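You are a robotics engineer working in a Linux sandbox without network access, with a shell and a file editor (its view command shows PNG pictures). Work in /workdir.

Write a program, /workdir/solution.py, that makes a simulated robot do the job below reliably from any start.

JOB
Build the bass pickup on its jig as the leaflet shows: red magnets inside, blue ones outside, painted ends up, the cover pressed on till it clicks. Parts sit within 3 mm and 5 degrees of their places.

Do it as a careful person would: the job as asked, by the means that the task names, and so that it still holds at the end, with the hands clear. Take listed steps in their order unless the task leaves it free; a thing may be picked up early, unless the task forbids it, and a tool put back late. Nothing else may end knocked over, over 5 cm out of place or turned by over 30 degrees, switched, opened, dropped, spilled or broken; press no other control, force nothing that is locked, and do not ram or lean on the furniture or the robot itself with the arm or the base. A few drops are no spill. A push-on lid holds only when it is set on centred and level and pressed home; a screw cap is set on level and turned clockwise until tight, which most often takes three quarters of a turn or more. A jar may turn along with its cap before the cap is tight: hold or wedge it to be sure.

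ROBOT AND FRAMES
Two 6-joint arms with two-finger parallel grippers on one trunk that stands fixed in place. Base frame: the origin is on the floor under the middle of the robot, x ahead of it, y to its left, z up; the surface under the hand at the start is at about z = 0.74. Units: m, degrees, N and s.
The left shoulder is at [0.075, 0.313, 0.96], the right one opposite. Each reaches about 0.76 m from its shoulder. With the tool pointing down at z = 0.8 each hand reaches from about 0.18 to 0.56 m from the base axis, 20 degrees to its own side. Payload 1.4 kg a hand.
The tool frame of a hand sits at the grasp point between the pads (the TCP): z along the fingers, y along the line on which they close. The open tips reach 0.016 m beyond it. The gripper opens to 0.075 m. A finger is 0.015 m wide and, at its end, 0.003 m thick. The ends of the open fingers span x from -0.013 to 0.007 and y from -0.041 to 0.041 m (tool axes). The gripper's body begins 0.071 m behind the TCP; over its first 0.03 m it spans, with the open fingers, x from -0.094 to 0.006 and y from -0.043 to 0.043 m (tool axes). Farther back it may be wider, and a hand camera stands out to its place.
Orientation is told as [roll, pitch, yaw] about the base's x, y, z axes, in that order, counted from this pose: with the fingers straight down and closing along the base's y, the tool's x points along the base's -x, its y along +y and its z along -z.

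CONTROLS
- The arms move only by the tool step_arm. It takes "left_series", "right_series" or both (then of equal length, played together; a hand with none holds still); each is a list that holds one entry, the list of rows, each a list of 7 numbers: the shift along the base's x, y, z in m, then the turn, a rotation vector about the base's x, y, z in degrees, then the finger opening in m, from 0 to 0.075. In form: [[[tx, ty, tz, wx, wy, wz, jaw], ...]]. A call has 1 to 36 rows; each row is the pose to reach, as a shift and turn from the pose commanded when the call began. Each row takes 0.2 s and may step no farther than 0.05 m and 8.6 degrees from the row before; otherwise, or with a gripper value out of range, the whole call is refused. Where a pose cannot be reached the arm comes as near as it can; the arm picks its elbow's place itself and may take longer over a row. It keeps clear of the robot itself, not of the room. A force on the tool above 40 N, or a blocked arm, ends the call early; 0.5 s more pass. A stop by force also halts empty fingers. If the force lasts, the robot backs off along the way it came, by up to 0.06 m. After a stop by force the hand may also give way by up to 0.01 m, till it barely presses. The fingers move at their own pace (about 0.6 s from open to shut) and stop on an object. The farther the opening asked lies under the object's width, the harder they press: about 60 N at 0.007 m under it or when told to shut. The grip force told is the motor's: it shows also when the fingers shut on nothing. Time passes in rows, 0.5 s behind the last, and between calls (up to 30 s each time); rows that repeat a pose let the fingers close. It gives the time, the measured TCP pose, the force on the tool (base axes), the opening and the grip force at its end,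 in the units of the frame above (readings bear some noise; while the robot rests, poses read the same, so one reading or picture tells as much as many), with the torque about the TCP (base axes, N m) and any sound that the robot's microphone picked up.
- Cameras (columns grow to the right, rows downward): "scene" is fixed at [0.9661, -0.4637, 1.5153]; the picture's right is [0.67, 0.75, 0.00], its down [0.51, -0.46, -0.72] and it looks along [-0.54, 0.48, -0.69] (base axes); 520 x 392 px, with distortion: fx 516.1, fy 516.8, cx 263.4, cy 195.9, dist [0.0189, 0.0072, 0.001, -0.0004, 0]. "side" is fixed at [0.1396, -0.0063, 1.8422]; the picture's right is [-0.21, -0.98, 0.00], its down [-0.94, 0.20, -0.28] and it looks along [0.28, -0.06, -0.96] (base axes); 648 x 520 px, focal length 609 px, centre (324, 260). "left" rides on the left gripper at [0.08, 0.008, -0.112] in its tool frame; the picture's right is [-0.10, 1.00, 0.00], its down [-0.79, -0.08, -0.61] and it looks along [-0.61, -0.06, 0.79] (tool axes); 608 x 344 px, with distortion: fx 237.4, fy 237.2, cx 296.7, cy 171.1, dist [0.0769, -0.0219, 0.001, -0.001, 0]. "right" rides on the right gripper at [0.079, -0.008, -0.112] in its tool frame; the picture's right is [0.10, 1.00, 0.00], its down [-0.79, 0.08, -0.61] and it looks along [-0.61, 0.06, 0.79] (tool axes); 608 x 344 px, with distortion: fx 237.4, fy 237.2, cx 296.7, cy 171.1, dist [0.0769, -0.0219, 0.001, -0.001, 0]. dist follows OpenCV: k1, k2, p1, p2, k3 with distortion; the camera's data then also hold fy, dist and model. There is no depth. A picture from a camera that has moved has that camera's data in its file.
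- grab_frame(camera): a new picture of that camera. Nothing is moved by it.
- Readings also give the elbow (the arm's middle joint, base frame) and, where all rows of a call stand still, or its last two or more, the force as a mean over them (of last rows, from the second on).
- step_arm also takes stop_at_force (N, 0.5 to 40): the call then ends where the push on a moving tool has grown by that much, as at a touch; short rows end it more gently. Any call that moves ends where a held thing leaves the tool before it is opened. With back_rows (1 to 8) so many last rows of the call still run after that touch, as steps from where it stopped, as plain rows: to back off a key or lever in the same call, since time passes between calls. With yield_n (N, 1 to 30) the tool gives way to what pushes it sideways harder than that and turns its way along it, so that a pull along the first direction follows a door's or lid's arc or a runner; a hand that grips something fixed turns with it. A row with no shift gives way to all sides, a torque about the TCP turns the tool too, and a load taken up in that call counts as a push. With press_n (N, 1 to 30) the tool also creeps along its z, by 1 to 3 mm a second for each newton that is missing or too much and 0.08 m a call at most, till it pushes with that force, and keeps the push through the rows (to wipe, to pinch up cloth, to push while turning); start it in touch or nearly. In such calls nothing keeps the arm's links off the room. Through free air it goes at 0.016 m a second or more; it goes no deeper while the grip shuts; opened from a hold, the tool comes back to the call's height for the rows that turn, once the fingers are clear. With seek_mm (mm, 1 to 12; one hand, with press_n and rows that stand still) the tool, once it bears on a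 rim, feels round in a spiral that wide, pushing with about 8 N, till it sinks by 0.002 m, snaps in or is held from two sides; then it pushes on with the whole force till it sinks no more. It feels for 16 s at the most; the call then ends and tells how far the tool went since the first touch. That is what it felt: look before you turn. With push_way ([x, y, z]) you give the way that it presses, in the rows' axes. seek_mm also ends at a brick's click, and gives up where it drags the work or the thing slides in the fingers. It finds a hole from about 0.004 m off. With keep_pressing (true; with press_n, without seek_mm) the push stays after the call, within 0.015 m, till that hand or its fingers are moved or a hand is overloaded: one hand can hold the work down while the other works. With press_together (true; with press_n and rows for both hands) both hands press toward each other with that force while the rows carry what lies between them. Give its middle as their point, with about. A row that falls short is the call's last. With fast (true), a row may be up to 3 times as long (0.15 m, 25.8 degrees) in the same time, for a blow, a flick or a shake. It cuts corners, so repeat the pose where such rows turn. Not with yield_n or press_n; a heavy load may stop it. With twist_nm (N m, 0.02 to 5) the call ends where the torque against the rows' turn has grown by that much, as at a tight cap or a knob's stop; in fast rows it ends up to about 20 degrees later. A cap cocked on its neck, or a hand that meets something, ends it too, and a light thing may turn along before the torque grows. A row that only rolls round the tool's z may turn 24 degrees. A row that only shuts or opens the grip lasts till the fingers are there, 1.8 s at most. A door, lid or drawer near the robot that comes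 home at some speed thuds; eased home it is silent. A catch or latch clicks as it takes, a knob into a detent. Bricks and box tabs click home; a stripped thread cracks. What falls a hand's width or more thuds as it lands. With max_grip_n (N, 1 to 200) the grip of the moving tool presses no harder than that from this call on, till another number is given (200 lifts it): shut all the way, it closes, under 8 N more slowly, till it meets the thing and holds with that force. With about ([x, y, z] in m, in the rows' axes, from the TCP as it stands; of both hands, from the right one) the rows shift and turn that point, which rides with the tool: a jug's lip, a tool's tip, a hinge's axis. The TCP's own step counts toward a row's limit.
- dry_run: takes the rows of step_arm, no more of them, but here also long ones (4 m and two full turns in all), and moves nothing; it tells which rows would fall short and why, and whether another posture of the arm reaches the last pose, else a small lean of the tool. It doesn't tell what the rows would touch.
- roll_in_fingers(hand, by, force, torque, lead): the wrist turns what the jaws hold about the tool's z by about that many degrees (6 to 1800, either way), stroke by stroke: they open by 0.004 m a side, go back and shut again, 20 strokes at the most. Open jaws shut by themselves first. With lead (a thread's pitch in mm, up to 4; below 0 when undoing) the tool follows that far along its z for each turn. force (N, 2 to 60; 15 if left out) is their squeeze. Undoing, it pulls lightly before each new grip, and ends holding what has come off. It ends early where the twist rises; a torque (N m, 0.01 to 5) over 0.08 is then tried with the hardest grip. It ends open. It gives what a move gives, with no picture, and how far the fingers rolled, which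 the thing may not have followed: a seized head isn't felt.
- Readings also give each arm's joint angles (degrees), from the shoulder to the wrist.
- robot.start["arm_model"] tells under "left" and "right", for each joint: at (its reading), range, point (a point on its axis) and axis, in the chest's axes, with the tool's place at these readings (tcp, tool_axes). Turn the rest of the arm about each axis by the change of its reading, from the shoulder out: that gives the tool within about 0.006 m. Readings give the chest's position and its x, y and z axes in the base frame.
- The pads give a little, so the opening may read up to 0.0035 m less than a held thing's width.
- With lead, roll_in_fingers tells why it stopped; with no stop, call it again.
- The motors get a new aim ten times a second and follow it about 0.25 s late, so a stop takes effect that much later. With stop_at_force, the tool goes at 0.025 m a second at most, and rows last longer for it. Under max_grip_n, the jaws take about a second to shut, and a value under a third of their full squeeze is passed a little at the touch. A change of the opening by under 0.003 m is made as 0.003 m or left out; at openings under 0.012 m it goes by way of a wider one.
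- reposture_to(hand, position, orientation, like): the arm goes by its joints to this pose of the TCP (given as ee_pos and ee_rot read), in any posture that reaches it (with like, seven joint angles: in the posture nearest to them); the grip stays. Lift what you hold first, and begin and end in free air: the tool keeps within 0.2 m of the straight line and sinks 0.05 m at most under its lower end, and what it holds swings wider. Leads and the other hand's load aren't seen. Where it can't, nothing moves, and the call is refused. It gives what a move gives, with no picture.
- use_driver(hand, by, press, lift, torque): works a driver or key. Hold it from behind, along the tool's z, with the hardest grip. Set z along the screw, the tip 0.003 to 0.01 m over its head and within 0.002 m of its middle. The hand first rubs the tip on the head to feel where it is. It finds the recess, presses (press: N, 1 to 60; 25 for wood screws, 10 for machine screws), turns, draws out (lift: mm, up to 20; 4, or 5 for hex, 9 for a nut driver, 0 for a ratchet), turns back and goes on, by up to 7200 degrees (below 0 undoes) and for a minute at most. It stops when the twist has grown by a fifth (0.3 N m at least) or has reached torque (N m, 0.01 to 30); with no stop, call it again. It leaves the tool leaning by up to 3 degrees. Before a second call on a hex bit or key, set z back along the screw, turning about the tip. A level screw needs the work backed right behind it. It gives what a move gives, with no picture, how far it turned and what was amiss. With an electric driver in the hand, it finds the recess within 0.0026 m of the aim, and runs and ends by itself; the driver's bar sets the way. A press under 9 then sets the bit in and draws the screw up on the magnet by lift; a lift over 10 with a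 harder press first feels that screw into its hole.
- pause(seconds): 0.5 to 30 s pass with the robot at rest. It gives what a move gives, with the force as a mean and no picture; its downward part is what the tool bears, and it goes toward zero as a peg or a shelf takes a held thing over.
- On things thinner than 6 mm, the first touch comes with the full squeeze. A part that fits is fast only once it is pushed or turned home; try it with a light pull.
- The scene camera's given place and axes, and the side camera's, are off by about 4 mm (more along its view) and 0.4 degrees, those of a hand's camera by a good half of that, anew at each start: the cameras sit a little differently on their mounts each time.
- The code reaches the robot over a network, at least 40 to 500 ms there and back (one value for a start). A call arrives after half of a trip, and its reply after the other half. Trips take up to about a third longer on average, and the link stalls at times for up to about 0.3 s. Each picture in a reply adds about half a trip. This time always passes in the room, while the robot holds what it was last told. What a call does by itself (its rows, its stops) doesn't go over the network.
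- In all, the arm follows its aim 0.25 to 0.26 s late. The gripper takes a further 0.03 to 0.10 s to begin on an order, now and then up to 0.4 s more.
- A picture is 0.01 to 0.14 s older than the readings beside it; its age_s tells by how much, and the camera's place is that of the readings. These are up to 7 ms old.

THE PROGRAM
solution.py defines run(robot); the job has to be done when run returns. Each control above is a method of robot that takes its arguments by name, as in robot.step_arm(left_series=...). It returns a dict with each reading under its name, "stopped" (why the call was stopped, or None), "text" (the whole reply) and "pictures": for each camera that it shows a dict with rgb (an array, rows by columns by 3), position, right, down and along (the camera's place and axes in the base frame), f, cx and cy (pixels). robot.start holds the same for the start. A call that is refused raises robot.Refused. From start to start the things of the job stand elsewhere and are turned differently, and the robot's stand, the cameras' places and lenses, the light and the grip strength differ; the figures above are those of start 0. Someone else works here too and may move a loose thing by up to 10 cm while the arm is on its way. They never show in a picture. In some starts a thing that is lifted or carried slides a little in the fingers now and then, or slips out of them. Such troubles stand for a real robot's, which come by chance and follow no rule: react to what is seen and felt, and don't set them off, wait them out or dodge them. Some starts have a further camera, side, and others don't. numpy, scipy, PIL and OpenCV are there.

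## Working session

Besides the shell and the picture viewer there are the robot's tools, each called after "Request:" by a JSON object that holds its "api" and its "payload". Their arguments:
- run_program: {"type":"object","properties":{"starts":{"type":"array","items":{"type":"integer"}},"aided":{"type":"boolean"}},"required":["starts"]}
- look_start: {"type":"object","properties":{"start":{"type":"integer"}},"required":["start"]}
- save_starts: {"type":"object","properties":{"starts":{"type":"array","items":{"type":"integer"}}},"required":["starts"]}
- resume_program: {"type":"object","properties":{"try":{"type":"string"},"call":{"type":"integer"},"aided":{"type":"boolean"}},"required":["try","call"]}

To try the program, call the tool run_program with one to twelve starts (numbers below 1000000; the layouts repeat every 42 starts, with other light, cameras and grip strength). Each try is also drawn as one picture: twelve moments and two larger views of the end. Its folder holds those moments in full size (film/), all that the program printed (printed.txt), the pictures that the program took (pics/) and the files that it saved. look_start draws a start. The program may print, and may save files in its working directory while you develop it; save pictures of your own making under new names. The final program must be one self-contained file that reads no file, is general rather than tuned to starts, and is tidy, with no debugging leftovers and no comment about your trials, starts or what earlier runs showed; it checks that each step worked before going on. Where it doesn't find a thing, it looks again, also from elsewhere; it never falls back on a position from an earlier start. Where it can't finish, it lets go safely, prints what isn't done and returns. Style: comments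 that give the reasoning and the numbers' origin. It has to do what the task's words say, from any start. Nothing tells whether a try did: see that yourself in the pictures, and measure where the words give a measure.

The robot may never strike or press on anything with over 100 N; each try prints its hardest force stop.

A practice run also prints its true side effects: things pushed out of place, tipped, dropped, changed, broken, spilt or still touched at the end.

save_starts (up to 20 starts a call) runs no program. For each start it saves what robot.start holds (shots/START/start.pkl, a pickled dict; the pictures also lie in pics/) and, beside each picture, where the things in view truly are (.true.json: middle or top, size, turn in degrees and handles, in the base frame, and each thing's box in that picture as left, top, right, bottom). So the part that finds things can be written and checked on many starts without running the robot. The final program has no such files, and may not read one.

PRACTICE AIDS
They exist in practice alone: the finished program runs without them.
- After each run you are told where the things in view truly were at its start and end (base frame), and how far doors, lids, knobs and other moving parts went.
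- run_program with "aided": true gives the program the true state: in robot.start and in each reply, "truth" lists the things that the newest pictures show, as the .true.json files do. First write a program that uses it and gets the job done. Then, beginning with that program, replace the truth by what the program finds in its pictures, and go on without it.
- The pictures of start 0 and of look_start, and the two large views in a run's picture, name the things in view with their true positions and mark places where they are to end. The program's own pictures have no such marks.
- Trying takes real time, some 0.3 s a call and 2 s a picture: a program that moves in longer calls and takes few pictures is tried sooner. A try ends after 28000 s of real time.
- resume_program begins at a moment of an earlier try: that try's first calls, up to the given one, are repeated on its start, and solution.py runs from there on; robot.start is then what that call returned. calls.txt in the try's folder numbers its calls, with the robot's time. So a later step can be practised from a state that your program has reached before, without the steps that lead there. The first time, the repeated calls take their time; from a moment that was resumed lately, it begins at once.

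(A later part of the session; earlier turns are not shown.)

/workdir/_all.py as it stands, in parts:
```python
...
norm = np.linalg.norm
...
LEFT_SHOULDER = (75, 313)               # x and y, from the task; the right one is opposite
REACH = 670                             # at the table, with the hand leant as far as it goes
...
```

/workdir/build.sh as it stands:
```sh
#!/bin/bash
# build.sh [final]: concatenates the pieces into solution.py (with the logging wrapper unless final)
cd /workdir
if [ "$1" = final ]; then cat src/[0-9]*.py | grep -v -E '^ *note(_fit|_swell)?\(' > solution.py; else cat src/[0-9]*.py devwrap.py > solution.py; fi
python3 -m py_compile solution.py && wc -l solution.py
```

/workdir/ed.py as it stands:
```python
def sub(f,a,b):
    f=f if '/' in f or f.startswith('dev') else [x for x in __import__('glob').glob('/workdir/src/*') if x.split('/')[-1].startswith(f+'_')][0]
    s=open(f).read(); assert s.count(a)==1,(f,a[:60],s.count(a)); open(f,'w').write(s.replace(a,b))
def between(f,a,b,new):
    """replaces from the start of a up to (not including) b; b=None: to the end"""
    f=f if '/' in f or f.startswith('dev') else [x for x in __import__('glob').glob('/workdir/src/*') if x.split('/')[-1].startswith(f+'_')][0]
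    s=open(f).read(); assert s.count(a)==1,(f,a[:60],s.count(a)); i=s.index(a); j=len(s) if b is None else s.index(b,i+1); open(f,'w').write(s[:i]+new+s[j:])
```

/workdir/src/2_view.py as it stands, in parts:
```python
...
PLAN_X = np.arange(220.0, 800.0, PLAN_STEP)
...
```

```bash
cd /workdir && cat src/4_world.py
```

```text
# ---------------------------------------------------------------- the things on the table

# How far a thing may be from where it is put down in the belief (x, y, z in mm, then degrees).
ANYWHERE_LEVEL = spread(40, 40, 0.2, 0.05, 0.05, 15)
GUESSED_LEVEL = spread(7, 7, 0.3, 0.2, 0.2, 5)          # from its patch of colour alone
GUESSED_LEANING = spread(7, 7, 6, 12, 10, 7)            # likewise, and perhaps propped on an edge
SIGHTED_LEVEL = spread(3, 3, 0.1, 0.05, 0.05, 2)        # from its edges, in one picture from afar
SIGHTED_LEANING = spread(2, 2, 3, 6, 4, 3)
SIGHTED_UPRIGHT = spread(2.5, 2.5, 0.5, 0.3, 0.3, 0.01)
SIGHTED_LYING = spread(1.5, 2, 0.4, 0.01, 0.5, 8)
SEATED = spread(0.25, 0.25, 0.2, 0.3, 0.1, 0.25)        # the play of a part on its pins
SEATED_LOOSELY = spread(0.8, 0.8, 0.2, 0.3, 0.1, 1)     # and on magnets, which have play themselves

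LEFT_SHOULDER = (75, 313)               # x and y, from the task; the right one is opposite
REACH = 670                             # at the table, with the hand leant as far as it goes
STAND_EDGE = np.float32([160, 865])     # x and z up to which the robot keeps its hands off its stand


class Thing(Placed):
    def __init__(self, name, shape):
        self.name, self.shape = name, shape
        self.postures = [shape]     # the shapes in which it may be found
        self.former = None          # its pose when it was lost sight of

    @property
    def heights(self):
        return apply(self.pose, self.shape.corners())[:, 2]

    def covers(self, places):
        """Which places lie over, in or under the thing."""
        return (np.abs((places - self.pose[:3, 3]) @ self.pose[:3, :2]) < self.shape.size[:2] / 2 + 3).all(-1)


class Bench:
    """What is known of the table and the things on it."""

    def __init__(self):
        self.belief = Belief()
        self.jig = Thing("jig", JIG)
        self.boards = [Thing("plate board", PLATE_BOARD), Thing("magnet board", MAGNET_BOARD)]
        self.plates = [Thing(name, shape) for name, shape in (("baseplate", BASEPLATE), ("coil", COIL), ("top plate", TOP_PLATE), ("cover", COVER))]
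        self.magnets = [Thing(colour + " magnet", UPRIGHT_MAGNET[colour]) for colour in ("blue", "red", "red", "blue")]
        self.leaflet = None

    def known(self):
        return [thing for thing in [self.jig] + self.boards + self.plates + self.magnets if thing.pose is not None]

    def put(self, thing, pose, covariance, beside=None):
        """Notes a thing at a pose that is known, within the covariance, relative to another."""
        sources = [(beside, carried(beside.pose, pose))] if beside else []
        thing.pose = pose
        self.belief.add(thing, covariance, *sources)

    def forget(self, thing):
        if thing.pose is not None:
            thing.former, thing.pose = thing.pose, None
            self.belief.drop(thing)

    def blockers(self, view, target=None):
        """What may hide the target from above: all but that which it lies on."""
        lowest = TABLE if target is None or target.pose is None else target.heights.min()
        return view.held + [(thing.shape, inv(view.pose) @ thing.pose) for thing in self.known()
                            if thing is not target and thing.heights.max() > lowest + 3]

    def on_table(self, places):
        """Which places a hand could reach, but for those behind the leaflet's face, whose drawings
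        show the same parts."""
        inside = norm(np.abs(places[..., :2]) - LEFT_SHOULDER, axis=-1) < REACH
        return inside if self.leaflet is None else inside & ~self.leaflet.covers(places)

    def in_sight(self, view, places):
        return view.shows(apply(inv(view.pose), places), self.blockers(view))

    def measure(self, view, thing, start=None, slack=np.zeros((6, 6))):
        """Measures a thing and learns from it, if it is found where it may be; returns the fit.
        start: where in the camera it was sighted. slack: how far it may have been moved."""
        expected, blockers = inv(view.pose) @ thing.pose, self.blockers(view, thing)
        covariance = self.belief.between(view, thing)[1] + slack
        if start is None:
            fit = view.fit(thing.shape, expected, covariance, blockers)
        else:
            fit = view.polish(thing.shape, start, expected, covariance, blockers)
        surprise = to_twist(inv(expected) @ fit.pose)
        fit.surprise = surprise @ np.linalg.solve(covariance, surprise)
        if fit.good:
            self.belief.loosen(thing, slack)
            self.belief.learn(view, thing, fit)
        return fit

    def sight_jig(self, view):
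        """Looks for the jig all over a picture whose camera may be degrees off. The patch of
        colour gives the direction to it well, but not the distance. A corner of the leaflet or
        of a board can pass for a corner of the jig, so at first most of it must show, amid wood."""
        jig, fits = self.jig, []
        for guess in patches([view], JIG, TABLE, 3):
            guess = inv(view.pose) @ guess
            away = np.r_[inv(guess)[:3, 3], 0, 0, 0]
            fits.append(view.fit(JIG, guess, spread(5, 5, 2, 3, 3, 5) + np.outer(away, away) * 0.06 ** 2, self.blockers(view, jig)))
        for fit in sorted(fits, key=lambda fit: -fit.edges * fit.seen):
            if fit.good and fit.edges > 0.75 and fit.seen > 0.4:
                pose, wood = view.pose @ fit.pose, view.colour_at("wood", fit.pose, view.facing(JIG.halo, fit.pose, ()))
                if jig.pose is None and fit.edges > 0.85 and fit.seen > 0.65 and wood > 0.6:
                    self.put(jig, flat(*pose[:2, 3], TABLE, yaw_of(pose)), ANYWHERE_LEVEL)
                if jig.pose is not None and self.measure(view, jig, fit.pose).good:
                    return True
        return False

    def locate(self, views, shape, guess, covariance):
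        """The poses near a guess that the nearest views find, each with how well they bear it out."""
        shown = [view.outline(shape, inv(view.pose) @ guess)[4] / norm((view.pose - guess)[:3, 3]) for view in views]
        nearest, found = [views[k] for k in np.argsort(shown)[::-1][:4] if shown[k] > 0], []
        for view in nearest[:3]:
            fit = view.fit(shape, inv(view.pose) @ guess, covariance, self.blockers(view))
            pose, support = view.pose @ fit.pose, 0.0
            if fit.good and tilt_of(pose) < 38 * DEG:       # beyond that it would have toppled
                for other in nearest:
                    expected = inv(other.pose) @ pose
                    check = other.polish(shape, expected, expected, spread(1.5, 1.5, 1.5, 0.7, 0.7, 0.7), self.blockers(other))
                    support += check.seen * (check.edges + 0.3 * check.colour - 0.6)
                found.append((support, pose))
        return found

    def room_for(self, shape, places):
        """Which places are on the table and not taken by a known plate that looks like the shape."""
        free = self.on_table(places)
        for plate in self.plates:
            if plate.pose is not None and plate.shape.tint == shape.tint:
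                free &= ~plate.covers(places)
        return free

    def find_slabs(self, views):
        """Finds the plates and boards that aren't known. Those that can't have fallen over come
        first, and all are most likely where they were. The boards come last, as the plates hide
        much of them. Whatever is found also helps to place the pictures."""
        cells = np.dstack([PLAN, np.full(PLAN.shape[:2], TABLE)])
        for thing in sorted(self.plates, key=lambda plate: len(plate.postures)) + self.boards:
            if thing.pose is not None:
                continue
            level = thing in self.boards
            height, doubt = (TABLE, GUESSED_LEVEL) if level else (TABLE + 11, GUESSED_LEANING)
            guesses = [(1.0, shape, guess) for shape in thing.postures
                       for guess in patches(views, shape, height if shape.tipping is None else TABLE + 4, 3, self.room_for(shape, cells))]
            guesses += [(1.5, thing.shape, thing.former)] * (thing.former is not None)
            found = [(favour * support, shape, pose) for favour, shape, guess in guesses for support, pose in self.locate(views, shape, guess, doubt)
                     if support > (0.3 if shape.tipping is None else 1.3) and self.room_for(shape, apply(pose, shape.corners(-8))).all()]
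            note("slabs", thing.name, [(round(s, 2), thing.postures.index(h), p[:3, 3].round()) for s, h, p in found])
            if found:
                _, thing.shape, pose = max(found, key=lambda item: item[0])
                self.put(thing, flat(*pose[:2, 3], TABLE, yaw_of(pose)) if level else pose, SIGHTED_LEVEL if level else SIGHTED_LEANING, self.jig)
                for view in views:
                    self.measure(view, thing)

    def surface(self, places):
        """The height of the topmost thing but a magnet at each of the places, or of the table."""
        heights = np.full(len(places), TABLE)
        for thing in self.known():
            local, size = apply(inv(thing.pose), places), thing.shape.size
            over = (np.abs(local[:, :2]) < size[:2] / 2 - 1).all(1) & (thing not in self.magnets)
            heights = np.maximum(heights, over * apply(thing.pose, local * (1, 1, 0) + size * UP)[:, 2])
        return heights

    def footholds(self, place):
        """Where a magnet seen at about this place could have its foot: on the surface there, or
        in a hole that is near enough."""
        feet = [np.r_[place[:2], self.surface(place[None])]]
        for thing in self.known():
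            bottom = thing.shape.size[2] - MAGNET_HOLE_DEPTH if thing in self.boards else 0
            holes = [point(thing.pose, (x, y, bottom)) for x, y, radius in thing.shape.holes if radius > 6]
            feet += [hole for hole in holes if norm((hole - place)[:2]) < 9.7]
        return feet

    def standing(self, patched, shape):
        """Upright magnets (support, pose), from points at which several views agree on a spot of paint."""
        found, length = [], shape.size[2]
        for view, spots, _ in patched:
            for spot in spots:
                points = np.array([view.ground(spot, TABLE + height) for height in range(2, 60, 2)])
                votes = np.zeros(len(points))
                for other, seen, streaks in patched:
                    pixels = other.pixels(points)
                    miss = norm(pixels[:, None] - seen, axis=2).min(1, initial=99)
                    shown = self.in_sight(other, points + UP)
                    near = norm(points - other.pose[:3, 3], axis=1) < 380
                    votes += np.where(miss < 5, 1 - (miss / 6) ** 2, shown * (-0.5 * near - sample(streaks, pixels)))
                end = points[votes.argmax()]
                foot = min(self.footholds(end), key=lambda foot: abs(foot[2] + length - end[2]))
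                if votes.max() > 1.3 and end[2] - foot[2] > length - 8:
                    found.append((votes.max(), rigid(foot)))
        return found

    def lying(self, patched, shape):
        """Lying magnets (support, pose). Their paint may show in a single view, so each spot of it
        is tried, on each surface, for steel that reaches out from it. The likeliest are checked
        by their edges."""
        views, guesses, half = [view for view, _, _ in patched], [], shape.size[0] / 2 - 2
        around = rigid(turn=np.outer(np.arange(0, 360, 10) * DEG, UP)) @ flat(half, 0, 0)
        levels = {TABLE} | {thing.heights[1::2].mean() for thing in self.known() if thing not in self.magnets}
        for view, spots, _ in patched:
            for spot, level in product(spots, levels):
                end = view.ground(spot, level + 9)
                poses = flat(*end[:2], level) @ around
                poses = poses[np.abs(self.surface(poses[:, :3, 3]) - level) < 1.5]
                if len(poses) and self.on_table(end) and self.in_sight(view, end[None])[0]:
                    seeing = [item for item in patched if self.in_sight(item[0], end[None])[0]]
                    steel = [other.colour_at("steel", inv(other.pose) @ poses, shape.skin[:, :3])
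                             - other.colour_at("steel", inv(other.pose) @ poses, shape.halo[:, :3])
                             - sample(streaks, other.pixels([end])) for other, _, streaks in seeing]
                    steel = np.average(steel, 0, [norm(end - other.pose[:3, 3]) ** -3 for other, _, _ in seeing])
                    guesses.append((steel.max(), poses[steel.argmax()]))
        tried = []
        for steel, pose in sorted(guesses, key=lambda guess: -guess[0]):
            if steel > 0.55 and len(tried) < 6 and all(norm((pose - other)[:3, 3]) > 5 for other in tried):
                tried.append(pose)
                note("lying", shape.colour, steel, pose[:3, 3].round(), yaw_of(pose) / DEG)
        return [(support, pose) for guess in tried for support, pose in self.locate(views, shape, guess, SIGHTED_LYING) if support > 0.6]

    def find_magnets(self, views):
        """Finds the magnets that aren't known."""
        for find, shapes, doubt in ((self.standing, UPRIGHT_MAGNET, SIGHTED_UPRIGHT), (self.lying, LYING_MAGNET, SIGHTED_LYING)):
            for colour, shape in shapes.items():
                wanted = [magnet for magnet in self.magnets if magnet.pose is None and magnet.shape.colour == colour]
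                found = find([(view, *view.spots(colour)) for view in views], shape) if wanted else []
                for _, pose in sorted(found, key=lambda item: -item[0]):
                    taken = any(norm((magnet.pose - pose)[:2, 3]) < 10 for magnet in self.magnets if magnet.pose is not None)
                    if wanted and not taken and self.on_table(pose[:3, 3]):
                        wanted[0].shape = shape
                        self.put(wanted.pop(0), pose, doubt, self.jig)

    def find_leaflet(self, views):
        """The leaflet's foot is the first band of paper beyond the jig that is wider than the
        jig. Its ends are where wood is seen again; unseen table counts as leaflet."""
        paper = cv2.blur(top_view(views, "paper", TABLE), (3, 5), anchor=(1, 0))
        beyond = PLAN_X > self.jig.pose[0, 3] + 72
        rows = np.flatnonzero(beyond & ((paper > 0.55).sum(1) * PLAN_STEP > 260))
        foot, right, left = self.jig.pose[0, 3] + 80, PLAN_Y[0], PLAN_Y[-1]
        if len(rows):
            band = paper[rows[0] + 1]
            middle = np.median(PLAN_Y[paper[rows[0]] > 0.55])
            foot = PLAN_X[rows[0]] - 2
            right = PLAN_Y[(band < -0.5) & (PLAN_Y < middle)].max(initial=right)
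            left = PLAN_Y[(band < -0.5) & (PLAN_Y > middle)].min(initial=left)
        # It leans back by 26 degrees and is 320 mm high; its stand is behind it.
        pose = rigid((foot, (left + right) / 2, TABLE), (0, 26 * DEG, 0)) @ rigid((75, 0, 0))
        self.leaflet = Thing("leaflet", Shape((150, left - right, 320), None))
        self.put(self.leaflet, pose, SEATED, self.jig)

    def clearance(self, spheres, but=None, table=TABLE):
        """The least distance between each set of spheres (... x n x 4: middle, radius) and the
        table, the robot's stand or anything on the table. Things count as boxes with round upright edges."""
        middles, radii = np.float32(spheres[..., :3]), np.float32(spheres[..., 3])
        to_stand = norm((middles[..., ::2] - STAND_EDGE).clip(0), axis=-1)
        least = (np.minimum(middles[..., 2] - table, to_stand) - radii).min(-1)
        for thing in self.known() + [self.leaflet] * (self.leaflet is not None):
            (length, width, height), back = thing.shape.size, np.float32(inv(thing.pose))
            boxes = [(0, 0, height / 2, length, width, height, thing.shape.corner)]
            boxes += [(x, y, height + high / 2, long, wide, high, 0) for x, y, long, wide, high in thing.shape.posts]
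            local = middles @ back[:3, :3].T + back[:3, 3]
            for box in np.float32(boxes) if thing is not but else []:
                x, y, z = np.moveaxis(np.abs(local - box[:3]) - box[3:6] / 2, -1, 0)
                side = np.hypot((x + box[6]).clip(0), (y + box[6]).clip(0)) - box[6]
                least = np.minimum(least, (np.hypot(side.clip(0), z.clip(0)) - radii).min(-1))
        return least
```

```bash
cd /workdir && cat src/5_plan.py
```

```text
# ---------------------------------------------------------------- choosing how to hold a part

LEANS = np.arange(-52, 53, 4) * DEG
NEVER = 1e6                         # the cost of what can't be done
DETOUR = 5.0                        # the cost of setting a part down on the way

# The openings that the fingers go through, beyond the part's width. Shut, the pads give by 2 mm.
PLAY_TO_TAKE = np.array([-2.0, 12.0])       # twice the arm's worst scatter a side
PLAY_TO_LEAVE = np.array([-2.0, 5.0])       # just clear of it, as the pads spring back


def symmetries(shape):
    """The turns about its upright axis that leave a part as it is."""
    return rigid(turn=np.outer(np.arange(0, 360, {"plate": 180, "upright": 15, "lying": 360}[shape.kind]) * DEG, UP))


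def placings(shape):
    """The ways a part may be turned as it is brought to a seat, and the cost of each. A plate's
    holes take 4 degrees of slant about its length, which gains 13 mm of reach."""
    slants = np.array([0, -4, 4] if shape.kind == "plate" else [0]) * DEG
    turns = symmetries(shape)[:, None] @ rigid(turn=np.outer(slants, (1, 0, 0)))
    return turns.reshape(-1, 4, 4), np.tile(2.5 * (slants != 0), len(turns))


def grasps(shape):
    """The tool's poses in the part's axes (leans x kinds) and the cost of each."""
    length, _, height = shape.size
    if shape.kind == "upright":
        # Its axis should run through the pads, well up from their ends. Leant back, the camera
        # sees magnet and bore from the side, and their depth only badly.
        # Kinds: height on the axis, the depth behind the fingertips that meets it, cost.
        kinds = [(height - 6, 4.5, 0.0), (height - 4, 4.5, 0.7), (height - 7, 2, 1.5), (height - 7, 0, 3.0)]
        poses = [[tool_pose((0, 0, z), 0, lean) @ rigid(depth * UP - FINGERTIP) for z, depth, _ in kinds] for lean in LEANS]
        leaning = (LEANS / DEG - 4) / np.where(LEANS > 4 * DEG, 22, 12)
    elif shape.kind == "lying":
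        # It is best taken near its painted end, so that the hand stays off the table once it stands.
        # Where it has rolled against something, a finger wedges it off, or they close on its two ends.
        # Kinds: place of the grip along and across it, yaw, cost.
        kinds = [(x - length / 2, y, yaw, cost) for yaw in (0, np.pi) for x, y, cost in (
            (3, 0, 1.0), (6, 0, 0.0), (11, 0, 0.3), (5, -9, 9.0), (5, 9, 9.0), (length - 5, -9, 9.0), (length - 5, 9, 9.0))]
        kinds += [(0, y, yaw, 2 + abs(y) / 3) for y in (-6, 0, 6) for yaw in (-np.pi / 2, np.pi / 2)]
        # Leant, the fingertips' lower corner is the middle of the grip; upright, it is half their width aside.
        corners = [tool_pose((np.interp(lean / DEG, (-36, 0, 1, 36), (0, -7.5, 7.5, 0)), 0, 0), 0, lean) @ rigid(-lower_corner(lean)) for lean in LEANS]
        poses = [[flat(x, y, 0.8, yaw) @ corner for x, y, yaw, _ in kinds] for corner in corners]
        leaning = LEANS / DEG / 30
    else:
        # Plates are best held a little toward the camera, which then sees past their near end, and
        # thin ones with the fingertips below their underside. One that is propped on an edge is
        # met by the lower finger first, lest it slip off.
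        # Kinds: place along and across the plate, height of the fingertips' lower corner, cost.
        levels = [(0, height - 11, 0.0), (0, height - 7, 1.0)]
        if height < 6:
            levels = [(0, -2, 0.0), (0, 0.4, 0.8), (-2.5, 1.3, 3.0), (2.5, 1.3, 3.0), (-2.5, 2.6, 5.0), (2.5, 2.6, 5.0)]
        places = [(-10, 0), (-18, 0.4), (-2, 0.5), (8, 1.5), (-27, 2.5), (20, 4), (10 - length / 2, 6), (length / 2 - 10, 6)]
        kinds = [(x, y, z, cost + more) for x, cost in places for y, z, more in levels]
        poses = [[tool_pose((x, y, z + 7.5 * abs(np.sin(lean))), 0, lean) @ rigid(-FINGERTIP) for x, y, z, _ in kinds] for lean in LEANS]
        leaning = LEANS / DEG / (14 if height < 6 else 20)
    return np.array(poses), np.array(kinds)[:, -1] + leaning[:, None] ** 2


def effort(bench, arm, tools, gaps, part):
    """The cost of coming down to each pose with the fingers at each of the gaps: NEVER if it is
    out of reach or the hand would touch anything but the part, and more the nearer either is.
    The last degrees of room are dear, as a closer look may move the goal by some mm."""
    shape, tools = tools.shape[:-2], tools.reshape(-1, 4, 4)
    costs, hand = np.full(len(tools), NEVER), hand_spheres(*gaps)
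    q, room = arm.joints(tools)
    open_ = np.flatnonzero(room > 1.5)
    if len(open_):
        open_ = open_[bench.clearance(arm.spheres(q[open_], hand), part) > -0.1]
    if len(open_):
        room = np.minimum(room[open_], arm.joints(drawn_back(tools[open_], 35), q[open_])[1] + 1)
        spheres, up = arm.spheres(q[open_], hand), (drawn_back(tools[open_], 1) - tools[open_])[:, None, :, 3]
        spare = np.min([bench.clearance(spheres + rise * up, part) for rise in (4, 14, 30)], 0)
        cost = (np.maximum(12 - room, 0) / 5) ** 2 + np.maximum(6.5 - room, 0) ** 2 + np.maximum(3.5 - spare, 0) ** 2 / 2
        costs[open_] = np.where((room > 1.5) & (spare > 0), cost, NEVER)
    return costs.reshape(shape)


class Seat:
    """Where a part of a colour goes, relative to the thing that bears it. entry: how far above
    that it meets the pins or the bore that guide it; 0 for a place on the table. passing: the
    seat of a guide that it has to pass before."""

    def __init__(self, colour, base, offset, entry=0.0, passing=None):
        self.colour, self.base, self.offset, self.entry = colour, base, offset, entry
        self.guides = [passing, self] if passing else [self]

    @property
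    def pose(self):
        return self.base.pose @ self.offset

    @property
    def drop(self):
        """How high over its seat the part is let go. One that is guided slides the last few mm,
        which keeps the fingers off what lies under it and off the magnets beside it."""
        return (5.5 if self.colour in UPRIGHT_MAGNET else 3) if self.entry else 0.5

    def offset_of(self, pose, shape):
        """How far a part in that pose is beside and above the seat, and how far it is turned."""
        off = min(to_twist(inv(self.pose @ symmetries(shape)) @ pose), key=lambda off: norm(off[3:]))
        return norm(off[:2]), off[2], norm(off[3:5] if shape.kind == "upright" else off[3:])


class Route:
    """One pick and place: the arm, the part's pose as it is taken (one of its symmetries), the
    tool's pose in those axes, and the seat."""

    def __init__(self, cost, arm, part, turn, grasp, seat):
        self.cost, self.arm, self.part, self.turn, self.grasp, self.seat = cost, arm, part, turn, grasp, seat

    @property
    def tool(self):
        return self.part.pose @ self.turn @ self.grasp


def table_seats(bench, part, tipped=False):
    """Free places on the table between the robot and the jig, where both hands reach. tipped:
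    a fallen part is let go there so that it falls over rightly."""
    places = np.array([(x, y, TABLE) for x in range(310, 480, 20) for y in range(-160, 161, 20)], float)
    spare = bench.clearance(np.c_[places + 5 * UP, np.zeros(len(places))][:, None], part, table=0)
    costs = norm(places[:, :2] - (400, 0), axis=1) - 2 * np.minimum(spare, 90)
    costs[spare < min(part.shape.size[0] / 2 + 20, spare.max())] = NEVER
    posture, span = (part.shape.tipping, 360) if tipped else (np.eye(4), 360 / len(symmetries(part.shape)))
    seats = []
    for _ in range(3):
        if costs.min() < NEVER:
            place = places[costs.argmin()]
            costs[norm(places - place, axis=1) < 70] = NEVER
            seats += [Seat(part.shape.colour, bench.jig, inv(bench.jig.pose) @ flat(*place, yaw) @ posture)
                      for yaw in np.arange(0, span, 45) * DEG]
    return seats


def goals(bench, part, seats):
    """Where a part is to go next. One that has fallen over is first righted on the table."""
    if part.shape.tipping is not None:
        return table_seats(bench, part, tipped=True)
    return [seat for seat in seats if seat.colour == part.shape.colour]


def plan(bench, arms, parts, seats, chance):
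    """The cheapest way to bring one of the parts to a seat of its colour. Where no grasp suits
    both ends, the route ends on the table, from where the part can be taken anew or by the other
    hand. chance(shape) gives random costs."""
    def costs(arm, part, poses, play):      # poses x leans x kinds
        tools, widths = poses[:, None, None] @ grasps(part.shape)[0], part.shape.width_in(grasps(part.shape)[0][0])
        table = np.empty(tools.shape[:3])
        for width in set(widths):
            table[:, :, widths == width] = effort(bench, arm, tools[:, :, widths == width], width + play, part)
        return table

    def best(arm, part, total, seat):
        turn, lean, kind = np.unravel_index(total.argmin(), total.shape)
        return Route(total.min(), arm, part, symmetries(part.shape)[turn], grasps(part.shape)[0][lean, kind], seat)

    takes, puts, routes, ends = {}, {}, [], {part: goals(bench, part, seats) for part in parts}
    for part in parts:
        turns, slanting = placings(part.shape)
        for arm in arms:
            take = costs(arm, part, part.pose @ symmetries(part.shape), PLAY_TO_TAKE) + grasps(part.shape)[1]
            takes[arm, part] = take + chance((len(LEANS), 1)) + chance(take.shape[2])
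            for seat in ends[part]:
                if (arm, seat) not in puts:
                    put = costs(arm, part, lifted(seat.pose, seat.drop) @ turns, PLAY_TO_LEAVE)
                    puts[arm, seat] = (put + slanting[:, None, None]).min(0) + chance(1)
                routes.append(best(arm, part, takes[arm, part] + puts[arm, seat], seat))
    if min(route.cost for route in routes) > DETOUR + 2:
        part = min(takes, key=lambda pair: takes[pair].min())[1]
        for rest in table_seats(bench, part):
            there = {arm: costs(arm, part, rest.pose @ symmetries(part.shape), PLAY_TO_TAKE).min(0) for arm in arms}
            onward = min((there[arm] + grasps(part.shape)[1] + puts[arm, seat]).min() for arm in arms for seat in ends[part])
            # Setting down goes with any grasp of a lean if it goes with the highest.
            down = {arm: cost if part.shape.kind == "lying" else cost.min(1, keepdims=True) for arm, cost in there.items()}
            routes += [best(arm, part, takes[arm, part] + down[arm] + onward + DETOUR, rest) for arm in arms]
    return min(routes, key=lambda route: route.cost)
```

```bash
cd /workdir && sed -n 1,290p src/6_job.py
```

```text
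# ---------------------------------------------------------------- the job

MOVED_A_LITTLE = spread(6, 6, 1, 2, 2, 6)
JUST_GRIPPED = spread(1.2, 1.2, 1.2, 0.7, 2.5, 0.5)     # the pads leave a plate free to turn about y only
MAGNET_GRIPPED = spread(0.7, 0.3, 0.5, 0.4, 0.6, 0.01)  # pictures tell little of its depth and tilt
SLIPPED = spread(5, 1, 5, 1, 8, 1)
MAGNET_SLIPPED = spread(0.7, 0.3, 5, 0.4, 4, 0.01)     # its weight draws it along its axis
JUST_LEFT = spread(1.2, 1.2, 3, 2.5, 2.5, 1.5)
MAGNET_LEFT = spread(0.5, 0.5, 3, 1, 1, 0.01)
GRIP = 45.0                         # N
# Where a part is aimed beside its guides, try by try. It is seen least well along x, toward the camera.
AIMS = [(0, 0), (0, 0), (1, 0), (-1, 0), (2, 0), (-2, 0), (0, 0.7), (0, -0.7)]
DRAG = 25.0                         # mm, room for a finger and its play beside a part
SETBACKS = 10                       # so many are put up with for one part
ROUNDS = 90                         # four times what the job takes without any

# Places from which the table is looked over, in rounds: back from the jig, across to the hand's
# own side, height, and yaw toward the other side.
LOOKOUTS = ([(110, 90, 890, 0), (110, 220, 890, 0), (110, 330, 890, 0)],
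            [(200, 360, 880, 0), (200, 190, 880, 0), (200, 30, 880, 0)],
            [(70, 10, 860, 30), (60, 160, 860, 40), (50, 290, 860, 40), (70, 420, 870, 40)],
            [(50, 340, 850, -50), (50, 200, 850, -50), (60, 70, 850, -50), (170, 70, 850, -70)])


class Builder:
    """Carries the job out, one part after the other."""

    def __init__(self, robot):
        self.bench = bench = Bench()
        self.arms = [Arm(robot, name, bench.belief) for name in ("left", "right")]
        self.parked = set(self.arms)
        self.random, self.setbacks = np.random.default_rng(0), 0        # setbacks at the present step
        self.seated = {}            # seat: the part that has been seen to sit in it
        baseplate, coil, top_plate, _ = bench.plates
        # The leaflet's steps. The baseplate rests on a pad 1.1 mm over the jig. Guides: the jig's
        # pins, the baseplate's pins, the coil's bores, the red magnets, and for the cover the top
        # plate's rim and then the coil's.
        self.steps = {
            "baseplate": [Seat("brass", bench.jig, flat(0, 0, 16.1), 11)],
            "coil": [Seat("copper", baseplate, flat(0, 0, 5), 10)],
            "magnets": [Seat(colour, coil, flat(x, 0, 0), 14) for x, colour in zip(BORES, ("blue", "red", "red", "blue"))],
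            "top plate": [Seat("black", coil, flat(0, 0, 14), 12)],
            "cover": [Seat("cream", coil, np.eye(4), 14, passing=Seat("cream", top_plate, np.eye(4), 4))],
        }

    # -- getting about

    def travel(self, arm, goal):
        """Takes the hand to a pose by way of the air over the parts. The way is made higher, and
        drawn back from the leaflet, until it passes everything with room to spare."""
        if arm in self.parked:
            for other in self.arms:
                self.park(other)
            self.parked.discard(arm)
            arm.command_known = False
        arm.settle_command()
        start, body, ways = arm.pose(), arm.body(), []
        if arm.joints(goal)[1] < -3:
            raise Trouble(f"the {arm.name} arm does not reach that far")
        for back, height in ((0, 0), (0, 790), (0, 815), (0, 850), (50, 850), (110, 880), (170, 910)):
            out, over = (rigid((-back, 0, max(0, height - (apply(pose, body[:, :3])[:, 2] - body[:, 3]).min()))) @ pose
                         for pose in (start, goal))
            up, down = np.vstack([arm.q, arm.line(start, out)]), np.vstack([arm.line(over, goal), arm.within_limits(arm.joints(goal)[0])])
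            path = np.vstack([up, np.linspace(up[-1], down[0], 40), down])
            spare = self.bench.clearance(arm.spheres(path, body))
            # Far from its ends the way needs more room, as the arm trails its aim at speed.
            to_ends = np.min([norm((arm.pose(path) - pose)[:, :3, 3], axis=1) for pose in (start, goal)], 0)
            wanted = np.minimum(min(spare[0], spare[-1], 8) - 1 + to_ends / 6, 22)
            ways.append(((spare - wanted).min(), path[1:]))
            if ways[-1][0] >= 0:
                break
        self.must(arm, arm.follow(max(ways, key=lambda way: way[0])[1]))

    def park(self, arm):
        if arm not in self.parked:
            self.travel(arm, tool_pose((260, 400 * arm.side, 940)))
            self.parked.add(arm)

    @staticmethod
    def must(arm, done):
        if arm.load and arm.gap < arm.load_width - 5:
            raise Trouble(f"the {arm.load.name} slipped out of the fingers")
        if not done:
            raise Trouble(f"the {arm.name} arm stopped short: {arm.reply['stopped'] or 'out of reach'}")

    # -- looking

    def survey(self):
        """Looks over the table with both hands and finds all loose parts anew, from more places
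        as long as something is missing."""
        bench, views, adrift = self.bench, [], []
        for part in bench.boards + bench.plates + bench.magnets:
            if part not in self.seated.values():
                bench.forget(part)
        try:
            for lookouts in LOOKOUTS:
                for arm in sorted(self.arms, key=self.parked.__contains__):
                    for back, across, height, yaw in lookouts:
                        x, y = ((520, 0) if bench.jig.pose is None else bench.jig.pose[:2, 3]) - 3 * self.chance(2)
                        lookout = arm.within_reach(tool_pose((x - back, y + arm.side * across, height), -arm.side * yaw * DEG))
                        if arm.joints(lookout)[1] > 0:
                            self.travel(arm, lookout)
                            views.append(arm.look())
                            if not bench.sight_jig(views[-1]) and bench.jig.pose is None:
                                adrift.append(views[-1])
                if bench.jig.pose is not None:
                    while adrift:
                        bench.sight_jig(adrift.pop())
                    bench.find_slabs(views)
                    if bench.leaflet is None:
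                        bench.find_leaflet(views)
                    bench.find_magnets(views)
                    note("survey", *[f"\n  {t.name} {t.pose[:3, 3].round(1)} {yaw_of(t.pose) / DEG:.0f} {tilt_of(t.pose) / DEG:.0f}" for t in bench.known()])
                    if all(part.pose is not None for part in bench.plates + bench.magnets):
                        return
        finally:
            for view in views:
                bench.belief.drop(view)

    def look(self, arm, part=None, slack=np.zeros((6, 6))):
        """Takes a picture and measures the part in the hand, the plates near it and, last, the
        given part, whose fit is returned. Over bare table, the jig and the boards in the
        background tell the hand's height."""
        bench, view = self.bench, arm.look()
        try:
            if arm.load:
                foot = np.r_[(arm.pose() @ arm.hold)[:3, 3], 0]
                if arm.load.shape.kind == "plate" or bench.clearance(foot[None]) > 15:      # a bore's rim can pass for a magnet's
                    self.measure_load(arm, view)
                view.held = [(arm.load.shape, inv(arm.mount) @ arm.hold)]
            others = [thing for thing in bench.known() if thing is not part and thing not in bench.magnets]
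            near = [thing for thing in others if norm((thing.pose - arm.pose())[:2, 3]) < thing.shape.size[0] / 2 + 70]
            if not any([bench.measure(view, thing).good for thing in near]):
                for thing in others:
                    if thing not in near and thing not in bench.plates:
                        bench.measure(view, thing)
            if part:
                fit = bench.measure(view, part)
                return fit if fit.good or not slack.any() else bench.measure(view, part, slack=slack)
        finally:
            bench.belief.drop(view)

    def inspect(self, part):
        """Measures a part from the front, 40 degrees off the vertical, where its height shows."""
        arm = min(self.arms, key=self.parked.__contains__)
        self.travel(arm, arm.within_reach(tool_pose(part.pose[:3, 3] + (part.shape.size[2] + 55) * UP, 0, -20 * DEG)))
        if not self.look(arm, part, MOVED_A_LITTLE).good:
            raise Trouble(f"the {part.name} is not where it should be")

    def measure_load(self, arm, view):
        """The part is taken to lie as it was gripped, unless it fits much better as if it had
        slid. The fingers often shade it, so its colour doesn't count here."""
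        shape, expected = arm.load.shape.in_air, inv(arm.mount) @ arm.gripped
        doubt, slipped = (JUST_GRIPPED, SLIPPED) if shape.kind == "plate" else (MAGNET_GRIPPED, MAGNET_SLIPPED)
        if shape.kind == "lying":       # it only goes to the table, and is seen end on
            return
        fit = view.polish(shape, inv(arm.mount) @ arm.hold, expected, doubt, ())
        if fit.edges < 0.8:
            fit = max(fit, view.fit(shape, expected, doubt), key=lambda fit: fit.edges)
        if fit.edges < 0.6:
            slid, top = view.fit(shape, expected, slipped), shape.size[2] * UP
            moved = norm(view.project(point(slid.pose, top)) - view.project(point(fit.pose, top)))
            if slid.edges > max(fit.edges + 0.3, 0.7) and (shape.kind == "plate" or moved > 2):
                fit = slid
        if fit.edges < 0.5 and shape.kind == "plate":
            raise Trouble(f"the {arm.load.name} is not seen in the hand")
        change = to_twist(inv(expected) @ fit.pose)
        if change @ np.linalg.solve(doubt, change) > 12 and fit.edges > 0.7:
            fit = view.polish(shape, fit.pose, expected, slipped, ())
            note("slid", change, to_twist(inv(expected) @ fit.pose))
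            arm.gripped = arm.mount @ fit.pose
        note_fit(view, shape, fit)
        arm.hold = arm.mount @ fit.pose

    # -- taking a part

    def take(self, route):
        """Picks a part up. Returns False, with the hand still over it, if from nearby the part
        turns out to lie so differently that its route should be planned anew."""
        bench, arm, part, planned = self.bench, route.arm, route.part, route.tool
        width, height = part.shape.width_in(route.grasp), part.shape.size[2]
        arm.opening = width + PLAY_TO_TAKE[1]
        for each in self.arms:
            each.snapped = False
        self.travel(arm, drawn_back(planned, 60))
        if not self.look(arm, part, MOVED_A_LITTLE).good:
            raise Trouble(f"the {part.name} is not where it was")
        if norm((route.tool - planned)[:3, 3]) > 8 or norm(turn_of(inv(planned) @ route.tool)) > 8 * DEG:
            note("replan", to_twist(inv(planned) @ route.tool))
            return False
        low = height < 6 or part.shape.kind == "lying"      # the fingertips go down to what it lies on
        self.descend(arm, part, route.turn @ route.grasp, min(height, 12) + 10, (-2.5, 0.6) if low else (-2, 1.6),
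                     {"plate": 4, "upright": 1.8, "lying": 2.5}[part.shape.kind], 3)
        short = apply(inv(part.pose) @ arm.pose(), TIP_CORNERS)[:, 2].min()
        if height < 6 and short > 0.5:      # nearly shut, the fingers get lower beside a propped plate
            arm.opening = width + 3
            self.must(arm, arm.slide_to(lifted(arm.pose(), -short), free=False))
        self.must(arm, arm.grip(0, max_grip_n=GRIP))
        note("gap", arm.gap)
        if not width - 4 < arm.gap < width + 1.5:
            raise Trouble(f"the fingers did not close on the {part.name}")
        hold = inv(arm.pose()) @ part.pose @ route.turn
        # The pads centre the part and square it with themselves.
        across = hold[:3, np.abs(hold[1, :3]).argmax()]
        hold[:3, :3] = rigid(turn=np.cross(across, (0, np.sign(across[1]), 0)))[:3, :3] @ hold[:3, :3]
        hold[1, 3] = 0
        arm.load, arm.hold, arm.gripped = part, hold, hold
        bench.forget(part)
        part.postures = POSTURES.get(part.shape.colour, part.postures)
        self.must(arm, arm.slide_to(lifted(arm.pose(), 30)))
        self.look(arm)
        note("hold", to_twist(inv(hold) @ arm.hold))
        return True

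    def descend(self, arm, part, tool, rise, heights, along, across):
        """Brings the empty hand down by rise to a pose in the part's axes: to between two heights
        from it, and within so much along and across the fingers. What a descent misses is
        allowed for in the next. A hand that stays a little high all the same has met what the
        part lies on, so the bounds widen."""
        (low, high), allowance = heights, np.zeros(3)
        up = (drawn_back(part.pose @ tool, 1) - part.pose @ tool)[:3, 3]
        middle = (low + high) / 2 * up
        for attempt in range(7):
            self.must(arm, arm.slide_to(drawn_back(part.pose @ tool, rise)))
            fit = self.look(arm, part, MOVED_A_LITTLE)
            if not fit.good and (attempt or fit.seen > 0.5 and fit.colour < 0.1):
                raise Trouble(f"the {part.name} is not where it was")
            self.must(arm, arm.slide_to(rigid(allowance + middle) @ part.pose @ tool, free=low + high > -1))
            self.look(arm, part)
            error, closing = point(arm.pose(), FINGERTIP) - point(part.pose @ tool, FINGERTIP), arm.pose()[:3, 1]
            note("descend", part.name, error, error @ closing)
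            if (low - 0.25 * attempt < error @ up < high + 0.4 * attempt and abs(error @ closing) < across
                    and abs(error @ np.cross(closing, up)) < along + 0.2 * attempt):
                return
            allowance -= 0.5 * np.clip(error - middle, -4, 4)
        raise Trouble(f"the fingers do not get down to the {part.name}")

    # -- setting it down

    def way_down(self, arm, seat):
        """The least cost of bringing the held part to a seat, the part's turn there, and how high
        it is let go: higher than planned if it lies deeper in the hand than planned."""
        drops, (turns, slanting) = seat.drop + np.arange(4), placings(arm.load.shape)
        tools = np.array([lifted(seat.pose, drop) @ turns @ inv(arm.hold) for drop in drops])
        costs = effort(self.bench, arm, tools, arm.load_width + PLAY_TO_LEAVE, None) + slanting + 1.5 * (drops[:, None] - seat.drop)
        drop, turn = np.unravel_index(costs.argmin(), costs.shape)
        return costs.min(), turns[turn], drops[drop]

    def deliver(self, arm, seat):
        """Brings the held part onto its guides and leaves it there."""
        part = arm.load
        for attempt in range(len(AIMS)):
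            cost, turn, drop = self.way_down(arm, seat)
            note("deliver", cost, drop, tilt_of(turn) / DEG)
            if cost >= NEVER:
                raise Trouble(f"the {part.name} lies so in the hand that it can't go to its seat")
            first, aim = seat.guides[0], turn @ flat(*AIMS[attempt], 0)
            self.travel(arm, lifted(first.pose, first.entry + 26) @ turn @ inv(arm.hold))
            self.look(arm)
            if self.line_up(arm, first, aim) and all(self.coax(arm, guide, aim) for guide in seat.guides) and self.lower(arm, seat, turn, drop):
                self.let_go(arm)
                self.bench.put(part, seat.pose, JUST_LEFT if part.shape.kind == "plate" else MAGNET_LEFT, seat.base)
                return
            self.must(arm, arm.slide_to(lifted(arm.pose(), 16), free=False))
        raise Trouble(f"the {part.name} does not go down")

    def lower(self, arm, seat, turn, drop):
        """Takes the held part down its guides to where it is let go, with a light push if it rubs.
        Returns whether it is surely on them. A magnet that stops early only seemed to be."""
        shape = arm.load.shape
        above = seat.offset_of(arm.pose() @ arm.hold, shape)[1]
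        for force in (0, 4):
            if above < min(drop + 1.5, 7.5):
                return True
            if force:
                self.must(arm, arm.push(arm.hold[:3, 3], force))
            else:
                self.must(arm, arm.slide_to(lifted(seat.pose, drop - 1.5) @ turn @ inv(arm.hold), pace=4, free=False))
            self.look(arm)
            above = seat.offset_of(arm.pose() @ arm.hold, shape)[1]
            note("down", *seat.offset_of(arm.pose() @ arm.hold, shape))
        if above < seat.entry - (5 if shape.kind == "plate" else 6.5):
            return True
        self.learn_depth(arm, above - seat.entry)
        return False

    @staticmethod
    def learn_depth(arm, height):
```

```bash
cd /workdir && sed -n 291,545p src/6_job.py
```

```text
        """A picture tells a held magnet's distance only to a few mm. But one that doesn't enter
        rests on the rim, some 0.3 mm down the chamfer, at whatever height it seems to be."""
        if arm.load.shape.kind == "upright" and abs(height) < 7:
            sight = (arm.hold - arm.mount)[:3, 3]
            arm.gripped = arm.hold = rigid(-0.7 * (height + 0.3) * sight / (arm.pose()[2, :3] @ sight)) @ arm.hold

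    def set_down(self, arm, seats):
        """Puts the held part on the table, at the handiest of the seats. If it lies so in the
        hand that none suits, it goes down as it hangs."""
        (cost, turn, drop), seat = min(((self.way_down(arm, seat), seat) for seat in seats), key=lambda way: way[0][0])
        tool, part = lifted(seat.pose, drop) @ turn @ inv(arm.hold), arm.load
        note("deliver", cost, drop)
        if cost >= NEVER:
            tool, body = arm.within_reach(rigid((seat.pose - arm.pose())[:3, 3]) @ arm.pose()), arm.body()
            tool = lifted(tool, TABLE - (apply(tool, body[:, :3])[:, 2] - body[:, 3]).min())
        self.travel(arm, lifted(tool, 22))
        self.look(arm)
        self.must(arm, arm.slide_to(lifted(tool, -2), pace=5, free=False))
        self.must(arm, arm.push(FINGERTIP, 1.0))
        pose = arm.pose() @ arm.hold
        note("down", pose[:3, 3], tilt_of(pose) / DEG)
        if tilt_of(pose) > 20 * DEG:        # it falls over, and has to be looked for
            self.let_go(arm)
            self.survey()
        else:
            self.let_go(arm)
            self.bench.put(part, flat(*pose[:2, 3], TABLE, yaw_of(pose)), SIGHTED_LEVEL, self.bench.jig)
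            self.inspect(part)
            note("left", part.name, part.pose[:3, 3])

    def let_go(self, arm):
        """Opens just clear of what is between the fingers, rises, and then opens wide."""
        arm.load = None
        self.must(arm, arm.grip(max(arm.opening, arm.gap + PLAY_TO_LEAVE[1] + 1)))
        self.must(arm, arm.slide_to(drawn_back(arm.pose(), 30)))
        self.must(arm, arm.grip(75))

    def gauge(self, arm, seat, turn):
        """Looks, and returns the held part's twist from where it meets a seat's guides, the turns
        of shoulder and wrist that take it there, and what each of the wrist's turns does to it."""
        self.look(arm)
        pose, count = arm.pose() @ arm.hold, 4 if arm.load.shape.kind == "plate" else 3
        moving, steered = [1, 3, 4, 5][:count], [0, 1, 2, 5][:count]
        off = to_twist(inv(lifted(seat.pose, seat.entry) @ turn) @ pose)
        rates, change, wanted = arm.rates(pose, arm.true()), np.zeros(6), -off
        wanted[2] = min(wanted[2] - 0.5, 0)
        change[moving] = np.linalg.solve(rates[np.ix_(steered, moving)], wanted[steered])
        note("thread", off, change / DEG)
        return off, change, rates * change * WRIST

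    def line_up(self, arm, seat, turn):
        """Brings the held part from over its guides down to them. Moves of the whole arm scatter
        by more than the lead-ins catch. So the wrist alone lines the part up, allowing for the arc
        on which the shoulder alone then lowers it. Returns False if the part hangs aslant."""
        reach = arm.load.shape.size[0] / 2 - 6
        self.must(arm, arm.slide_to(lifted(seat.pose, seat.entry + 5.5) @ turn @ inv(arm.hold)))
        for step in range(10):
            off, change, shares = self.gauge(arm, seat, turn)
            x, y, *_, yaw = shares.sum(1)
            if norm(off[3:5]) > 4 * DEG or reach * abs(off[4]) > 2:
                return False
            if np.hypot(x, abs(y) + reach * abs(yaw)) < 0.5 + 0.08 * step or off[2] - reach * abs(off[4]) < 0.3:
                break
            self.must(arm, arm.trim(change * (np.maximum(norm(shares[:2], axis=0), reach * abs(shares[5])) > 0.3)))
        self.must(arm, arm.dip(change[1] + 0.6 * DEG))
        return True

    def coax(self, arm, seat, turn):
        """Returns whether the held part gets onto the guides. While it stays on top of them it is
        pushed lightly and rubbed round and round, ever wider."""
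        reach = arm.load.shape.size[0] / 2 - 6
        for wiggle in (2, 4, 5.5, 7, 0):
            off, change, _ = self.gauge(arm, seat, turn)
            beside, high_end = norm(off[:2]), off[2] + reach * abs(off[4])
            # An error along the line of sight shows both beside and below.
            if beside < 5 and high_end < -2.5 - max(beside - 1.5, 0):
                note("threaded")
                return True
            if not wiggle or off[2] < 1 and beside > 4 or abs(off[4]) > 5 * DEG:
                break
            self.must(arm, arm.push(arm.hold[:3, 3], 3, change * WRIST, wiggle))
        if not wiggle:
            self.learn_depth(arm, off[2])
        note("missed")
        return False

    # -- pressing on a part

    def touch(self, part):
        """Sets a hand's fingertips on a part: to either side of the row of magnets or, on the
        cover, beyond its ends. Returns the arm and the corner of the fingertips that touches."""
        (_, width, height), corners, ways = part.shape.size, lower_corner(LEANS), []
        for arm, (yaw, gap) in product(self.arms, [(0, max(width - 13, 0))] + [(90 * DEG, 75)] * (part.shape is COVER)):
            tools = symmetries(part.shape)[:, None] @ [tool_pose(height * UP, yaw, lean) @ rigid(-tip) for lean, tip in zip(LEANS, corners)]
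            costs = effort(self.bench, arm, lifted(part.pose @ tools, 1), [gap], part) + (LEANS / (15 * DEG)) ** 2 + yaw + self.chance(1)
            turn, lean = np.unravel_index(costs.argmin(), costs.shape)
            ways.append((costs.min(), arm, gap, tools[turn, lean], corners[lean]))
        cost, arm, gap, tool, corner = min(ways, key=lambda way: way[0])
        note("press", arm.name, gap, tilt_of(tool) / DEG - 180, cost)
        if cost >= NEVER:
            raise Trouble(f"no hand can press on the {part.name}")
        arm.opening = gap
        self.travel(arm, lifted(part.pose @ tool, 40))
        self.look(arm, part)
        self.descend(arm, part, tool, 16, (-3, 0.6), 4, 2)
        return arm, corner

    def release(self, arm, part):
        arm.settle_command()
        arm.ease()
        self.let_go(arm)
        self.bench.belief.loosen(part, JUST_LEFT)

    def press(self, part):
        """Presses on a part that is on its guides, in steps of rising force, till it clicks."""
        arm, corner = self.touch(part)
        for force in (4, 10, 15, 20, 24, 28, 32, 35, 38) if part.shape is COVER else (4, 8):
            if self.snapped or not arm.push(corner, force, wiggle=2 * (force < 9)):
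                break
            note("pushed", force, arm.reply[arm.name + "_wrist_force"], arm.swell, point(inv(part.pose) @ arm.pose(), corner))
        self.release(arm, part)

    def drag(self, part):
        """Draws a part that no hand can grip some way into the open, under the fingertips."""
        (length, width, _), ways = part.shape.size, ring(16)
        outline = apply(part.pose, rectangle(length - 4, width - 4, 0, 8)[0] + 3 * UP)
        moved = outline + np.multiply.outer(np.linspace(0.2, 1, 5) * DRAG, ways)[:, :, None]
        spare = self.bench.clearance(np.concatenate([moved, 0 * moved[..., :1]], -1), part, table=0)
        # A step counts only if those before it are free too. Toward the robot is the more open.
        gains = np.cumprod(spare > 0, 0) * (np.minimum(spare, 15) + 5 - 4 * ways[:, 0])
        way = ways[(gains.sum(0) + 3 * self.chance(len(ways))).argmax()]
        arm, corner = self.touch(part)
        start = arm.pose()
        note("drag", part.name, way, gains.sum(0).round())
        for distance in np.arange(0, DRAG + 36, 10):        # the soft joints leave it some 25 mm behind
            if not arm.push(corner, 4, arm.joints(rigid(distance * way) @ start)[0] - arm.q) or (arm.pose() - start)[:3, 3] @ way > DRAG - 5:
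                break
            note("dragged", (arm.pose() - start)[:3, 3])
        self.release(arm, part)

    @property
    def snapped(self):
        return any(arm.snapped for arm in self.arms)

    # -- the whole job

    def open_seats(self):
        """The empty seats of the first step that isn't done."""
        for seats in self.steps.values():
            if any(seat not in self.seated for seat in seats):
                return [seat for seat in seats if seat not in self.seated]
        return []

    def advance(self, seats):
        """Does the next thing toward filling one of the seats."""
        bench = self.bench
        parts = [part for part in bench.plates + bench.magnets if part.pose is not None and part not in self.seated.values()
                 and any(seat.colour == part.shape.colour for seat in seats)]
        if not parts:
            raise Trouble(f"the {seats[0].colour} part is not found")
        arrived = [part for part in parts if bench.jig.covers(part.pose[:3, 3])]
        if any(self.settle(part, seats) for part in arrived):
            return
        route = plan(bench, self.arms, arrived or parts, seats, self.chance)
        note("route", route.part.name, describe(route))
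        if route.cost >= NEVER:
            if route.part.shape.kind != "upright":
                self.drag(route.part)
            raise Trouble(f"no hand could grip the {route.part.name} where it lay")
        if not self.take(route):
            return
        if route.seat.entry:
            self.deliver(route.arm, route.seat)
        else:
            self.set_down(route.arm, [route.seat])

    def chance(self, shape):
        """Random numbers that grow with each setback, so that what failed isn't simply repeated."""
        return self.random.random(shape) * 2 * min(self.setbacks, 5)

    def settle(self, part, seats):
        """Checks a part that is on the jig, and presses it home if it is on its guides but not
        down. Returns whether it then sits in one of the seats."""
        for pressed in (False, True):
            self.inspect(part)
            seat = min((seat for seat in seats if seat.colour == part.shape.colour), key=lambda seat: norm((seat.pose - part.pose)[:2, 3]))
            beside, above, turned = seat.offset_of(part.pose, part.shape)
            note("left", part.name, beside, above, turned / DEG)
            if beside > 2 or above > seat.entry - 3 or turned > 8 * DEG or part.shape.tipping is not None:
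                return False
            if self.snapped if part.shape is COVER else above < (1.8 if part.shape.kind == "plate" else 2.5):
                self.seat(part, seat)
                return True
            if not pressed:
                self.press(part)
        if part.shape is COVER:
            raise Trouble("the cover does not click")
        return False

    def seat(self, part, seat):
        """Notes that a part sits in its seat, which then tells its pose best. Only the top plate
        has so much play that it is measured again, as the cover has to pass it."""
        self.bench.put(part, seat.pose, SEATED_LOOSELY if part.shape is TOP_PLATE else SEATED, seat.base)
        self.seated[seat], self.setbacks = part, 0
        if part.shape is TOP_PLATE:
            self.inspect(part)
            note("top plate", to_twist(inv(seat.pose) @ part.pose))

    def free_hands(self):
        """After a setback: a part that is still held is set down on the table."""
        for arm in self.arms:
            if arm not in self.parked and (arm.load or arm.opening < 75):
                arm.settle_command()
                if arm.load and arm.grip(0) and arm.gap > arm.load_width - 5:
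                    self.must(arm, arm.slide_to(lifted(arm.pose(), 35)))
                    self.set_down(arm, table_seats(self.bench, arm.load))
                else:
                    self.let_go(arm)

    def build(self):
        """Works through the steps. After a setback it frees the hands and looks everything over anew."""
        sure = False
        for _ in range(ROUNDS):
            if not self.open_seats() or self.setbacks >= SETBACKS:
                return
            try:
                if not sure:
                    self.free_hands()
                    self.survey()
                    sure = True
                self.advance(self.open_seats())
            except Trouble as trouble:
                print("Setback:", trouble)
                note("TROUBLE", trouble)
                self.setbacks, sure = self.setbacks + 1, False

    def finish(self):
        """Leaves the hands empty and clear of the work, and tells how far the job has got."""
        for action in [self.free_hands] + [lambda arm=arm: self.park(arm) for arm in self.arms]:
            for _ in range(3):
                try:
                    action()
                    break
                except Trouble as trouble:
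                    print("While clearing away:", trouble)
        undone = [name for name, seats in self.steps.items() if any(seat not in self.seated for seat in seats)]
        print("Not done: " + ", ".join(undone) if undone else "The pickup is built and its cover has clicked.")


def run(robot):
    builder = Builder(robot)
    try:
        builder.build()
    finally:
        builder.finish()
```

```bash
cd /workdir && python - <<'EOF'
from ed import *
sub('4','''        inside = norm(np.abs(places[..., :2]) - LEFT_SHOULDER, axis=-1) < REACH
''','''        inside = (norm(np.abs(places[..., :2]) - LEFT_SHOULDER, axis=-1) < REACH) & (places[..., 0] >= PLAN_X[0])
''')
EOF
./build.sh; cat t51.py | head -50; ls runs/03[4-9]*/surveys/*.pkl | wc -l; df -h /workdir | tail -1
nohup python t51.py v/new_all.pkl 'runs/03[4-9]*/surveys/*.pkl' > o1 2>&1 &
```

```text
2108 solution.py
"""t51.py out glob...: what is found in the pickled surveys"""
from svl import *
out={}
for f in sorted(sum([glob.glob(g) for g in sys.argv[2:]],[])):
    B,V=load_survey(f);t0=time.time();was={t for t in B.known()}
    B.find_all(V) if hasattr(B,'find_all') else (B.find_slabs(V),B.leaflet or B.find_leaflet(V),B.find_magnets(V))
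    out[f]=[(t.name,t.shape.kind,t in was,t.pose) for t in B.plates+B.boards+B.magnets]
    print(f[5:-4].replace('/surveys/',' '),len(V),f"{time.time()-t0:.0f}s",*[f"{n[:2]}?" if p is None else f"{n[0]}{k[0]}{p[:3,3].round().astype(int)}{yaw_of(p)/DEG:.0f}" for n,k,w,p in out[f] if not w and (p is None or k=='lying')],flush=True)
    pickle.dump(out,open(sys.argv[1],'wb'))
217
/dev/vda        252G   17G   65G  21% /
```

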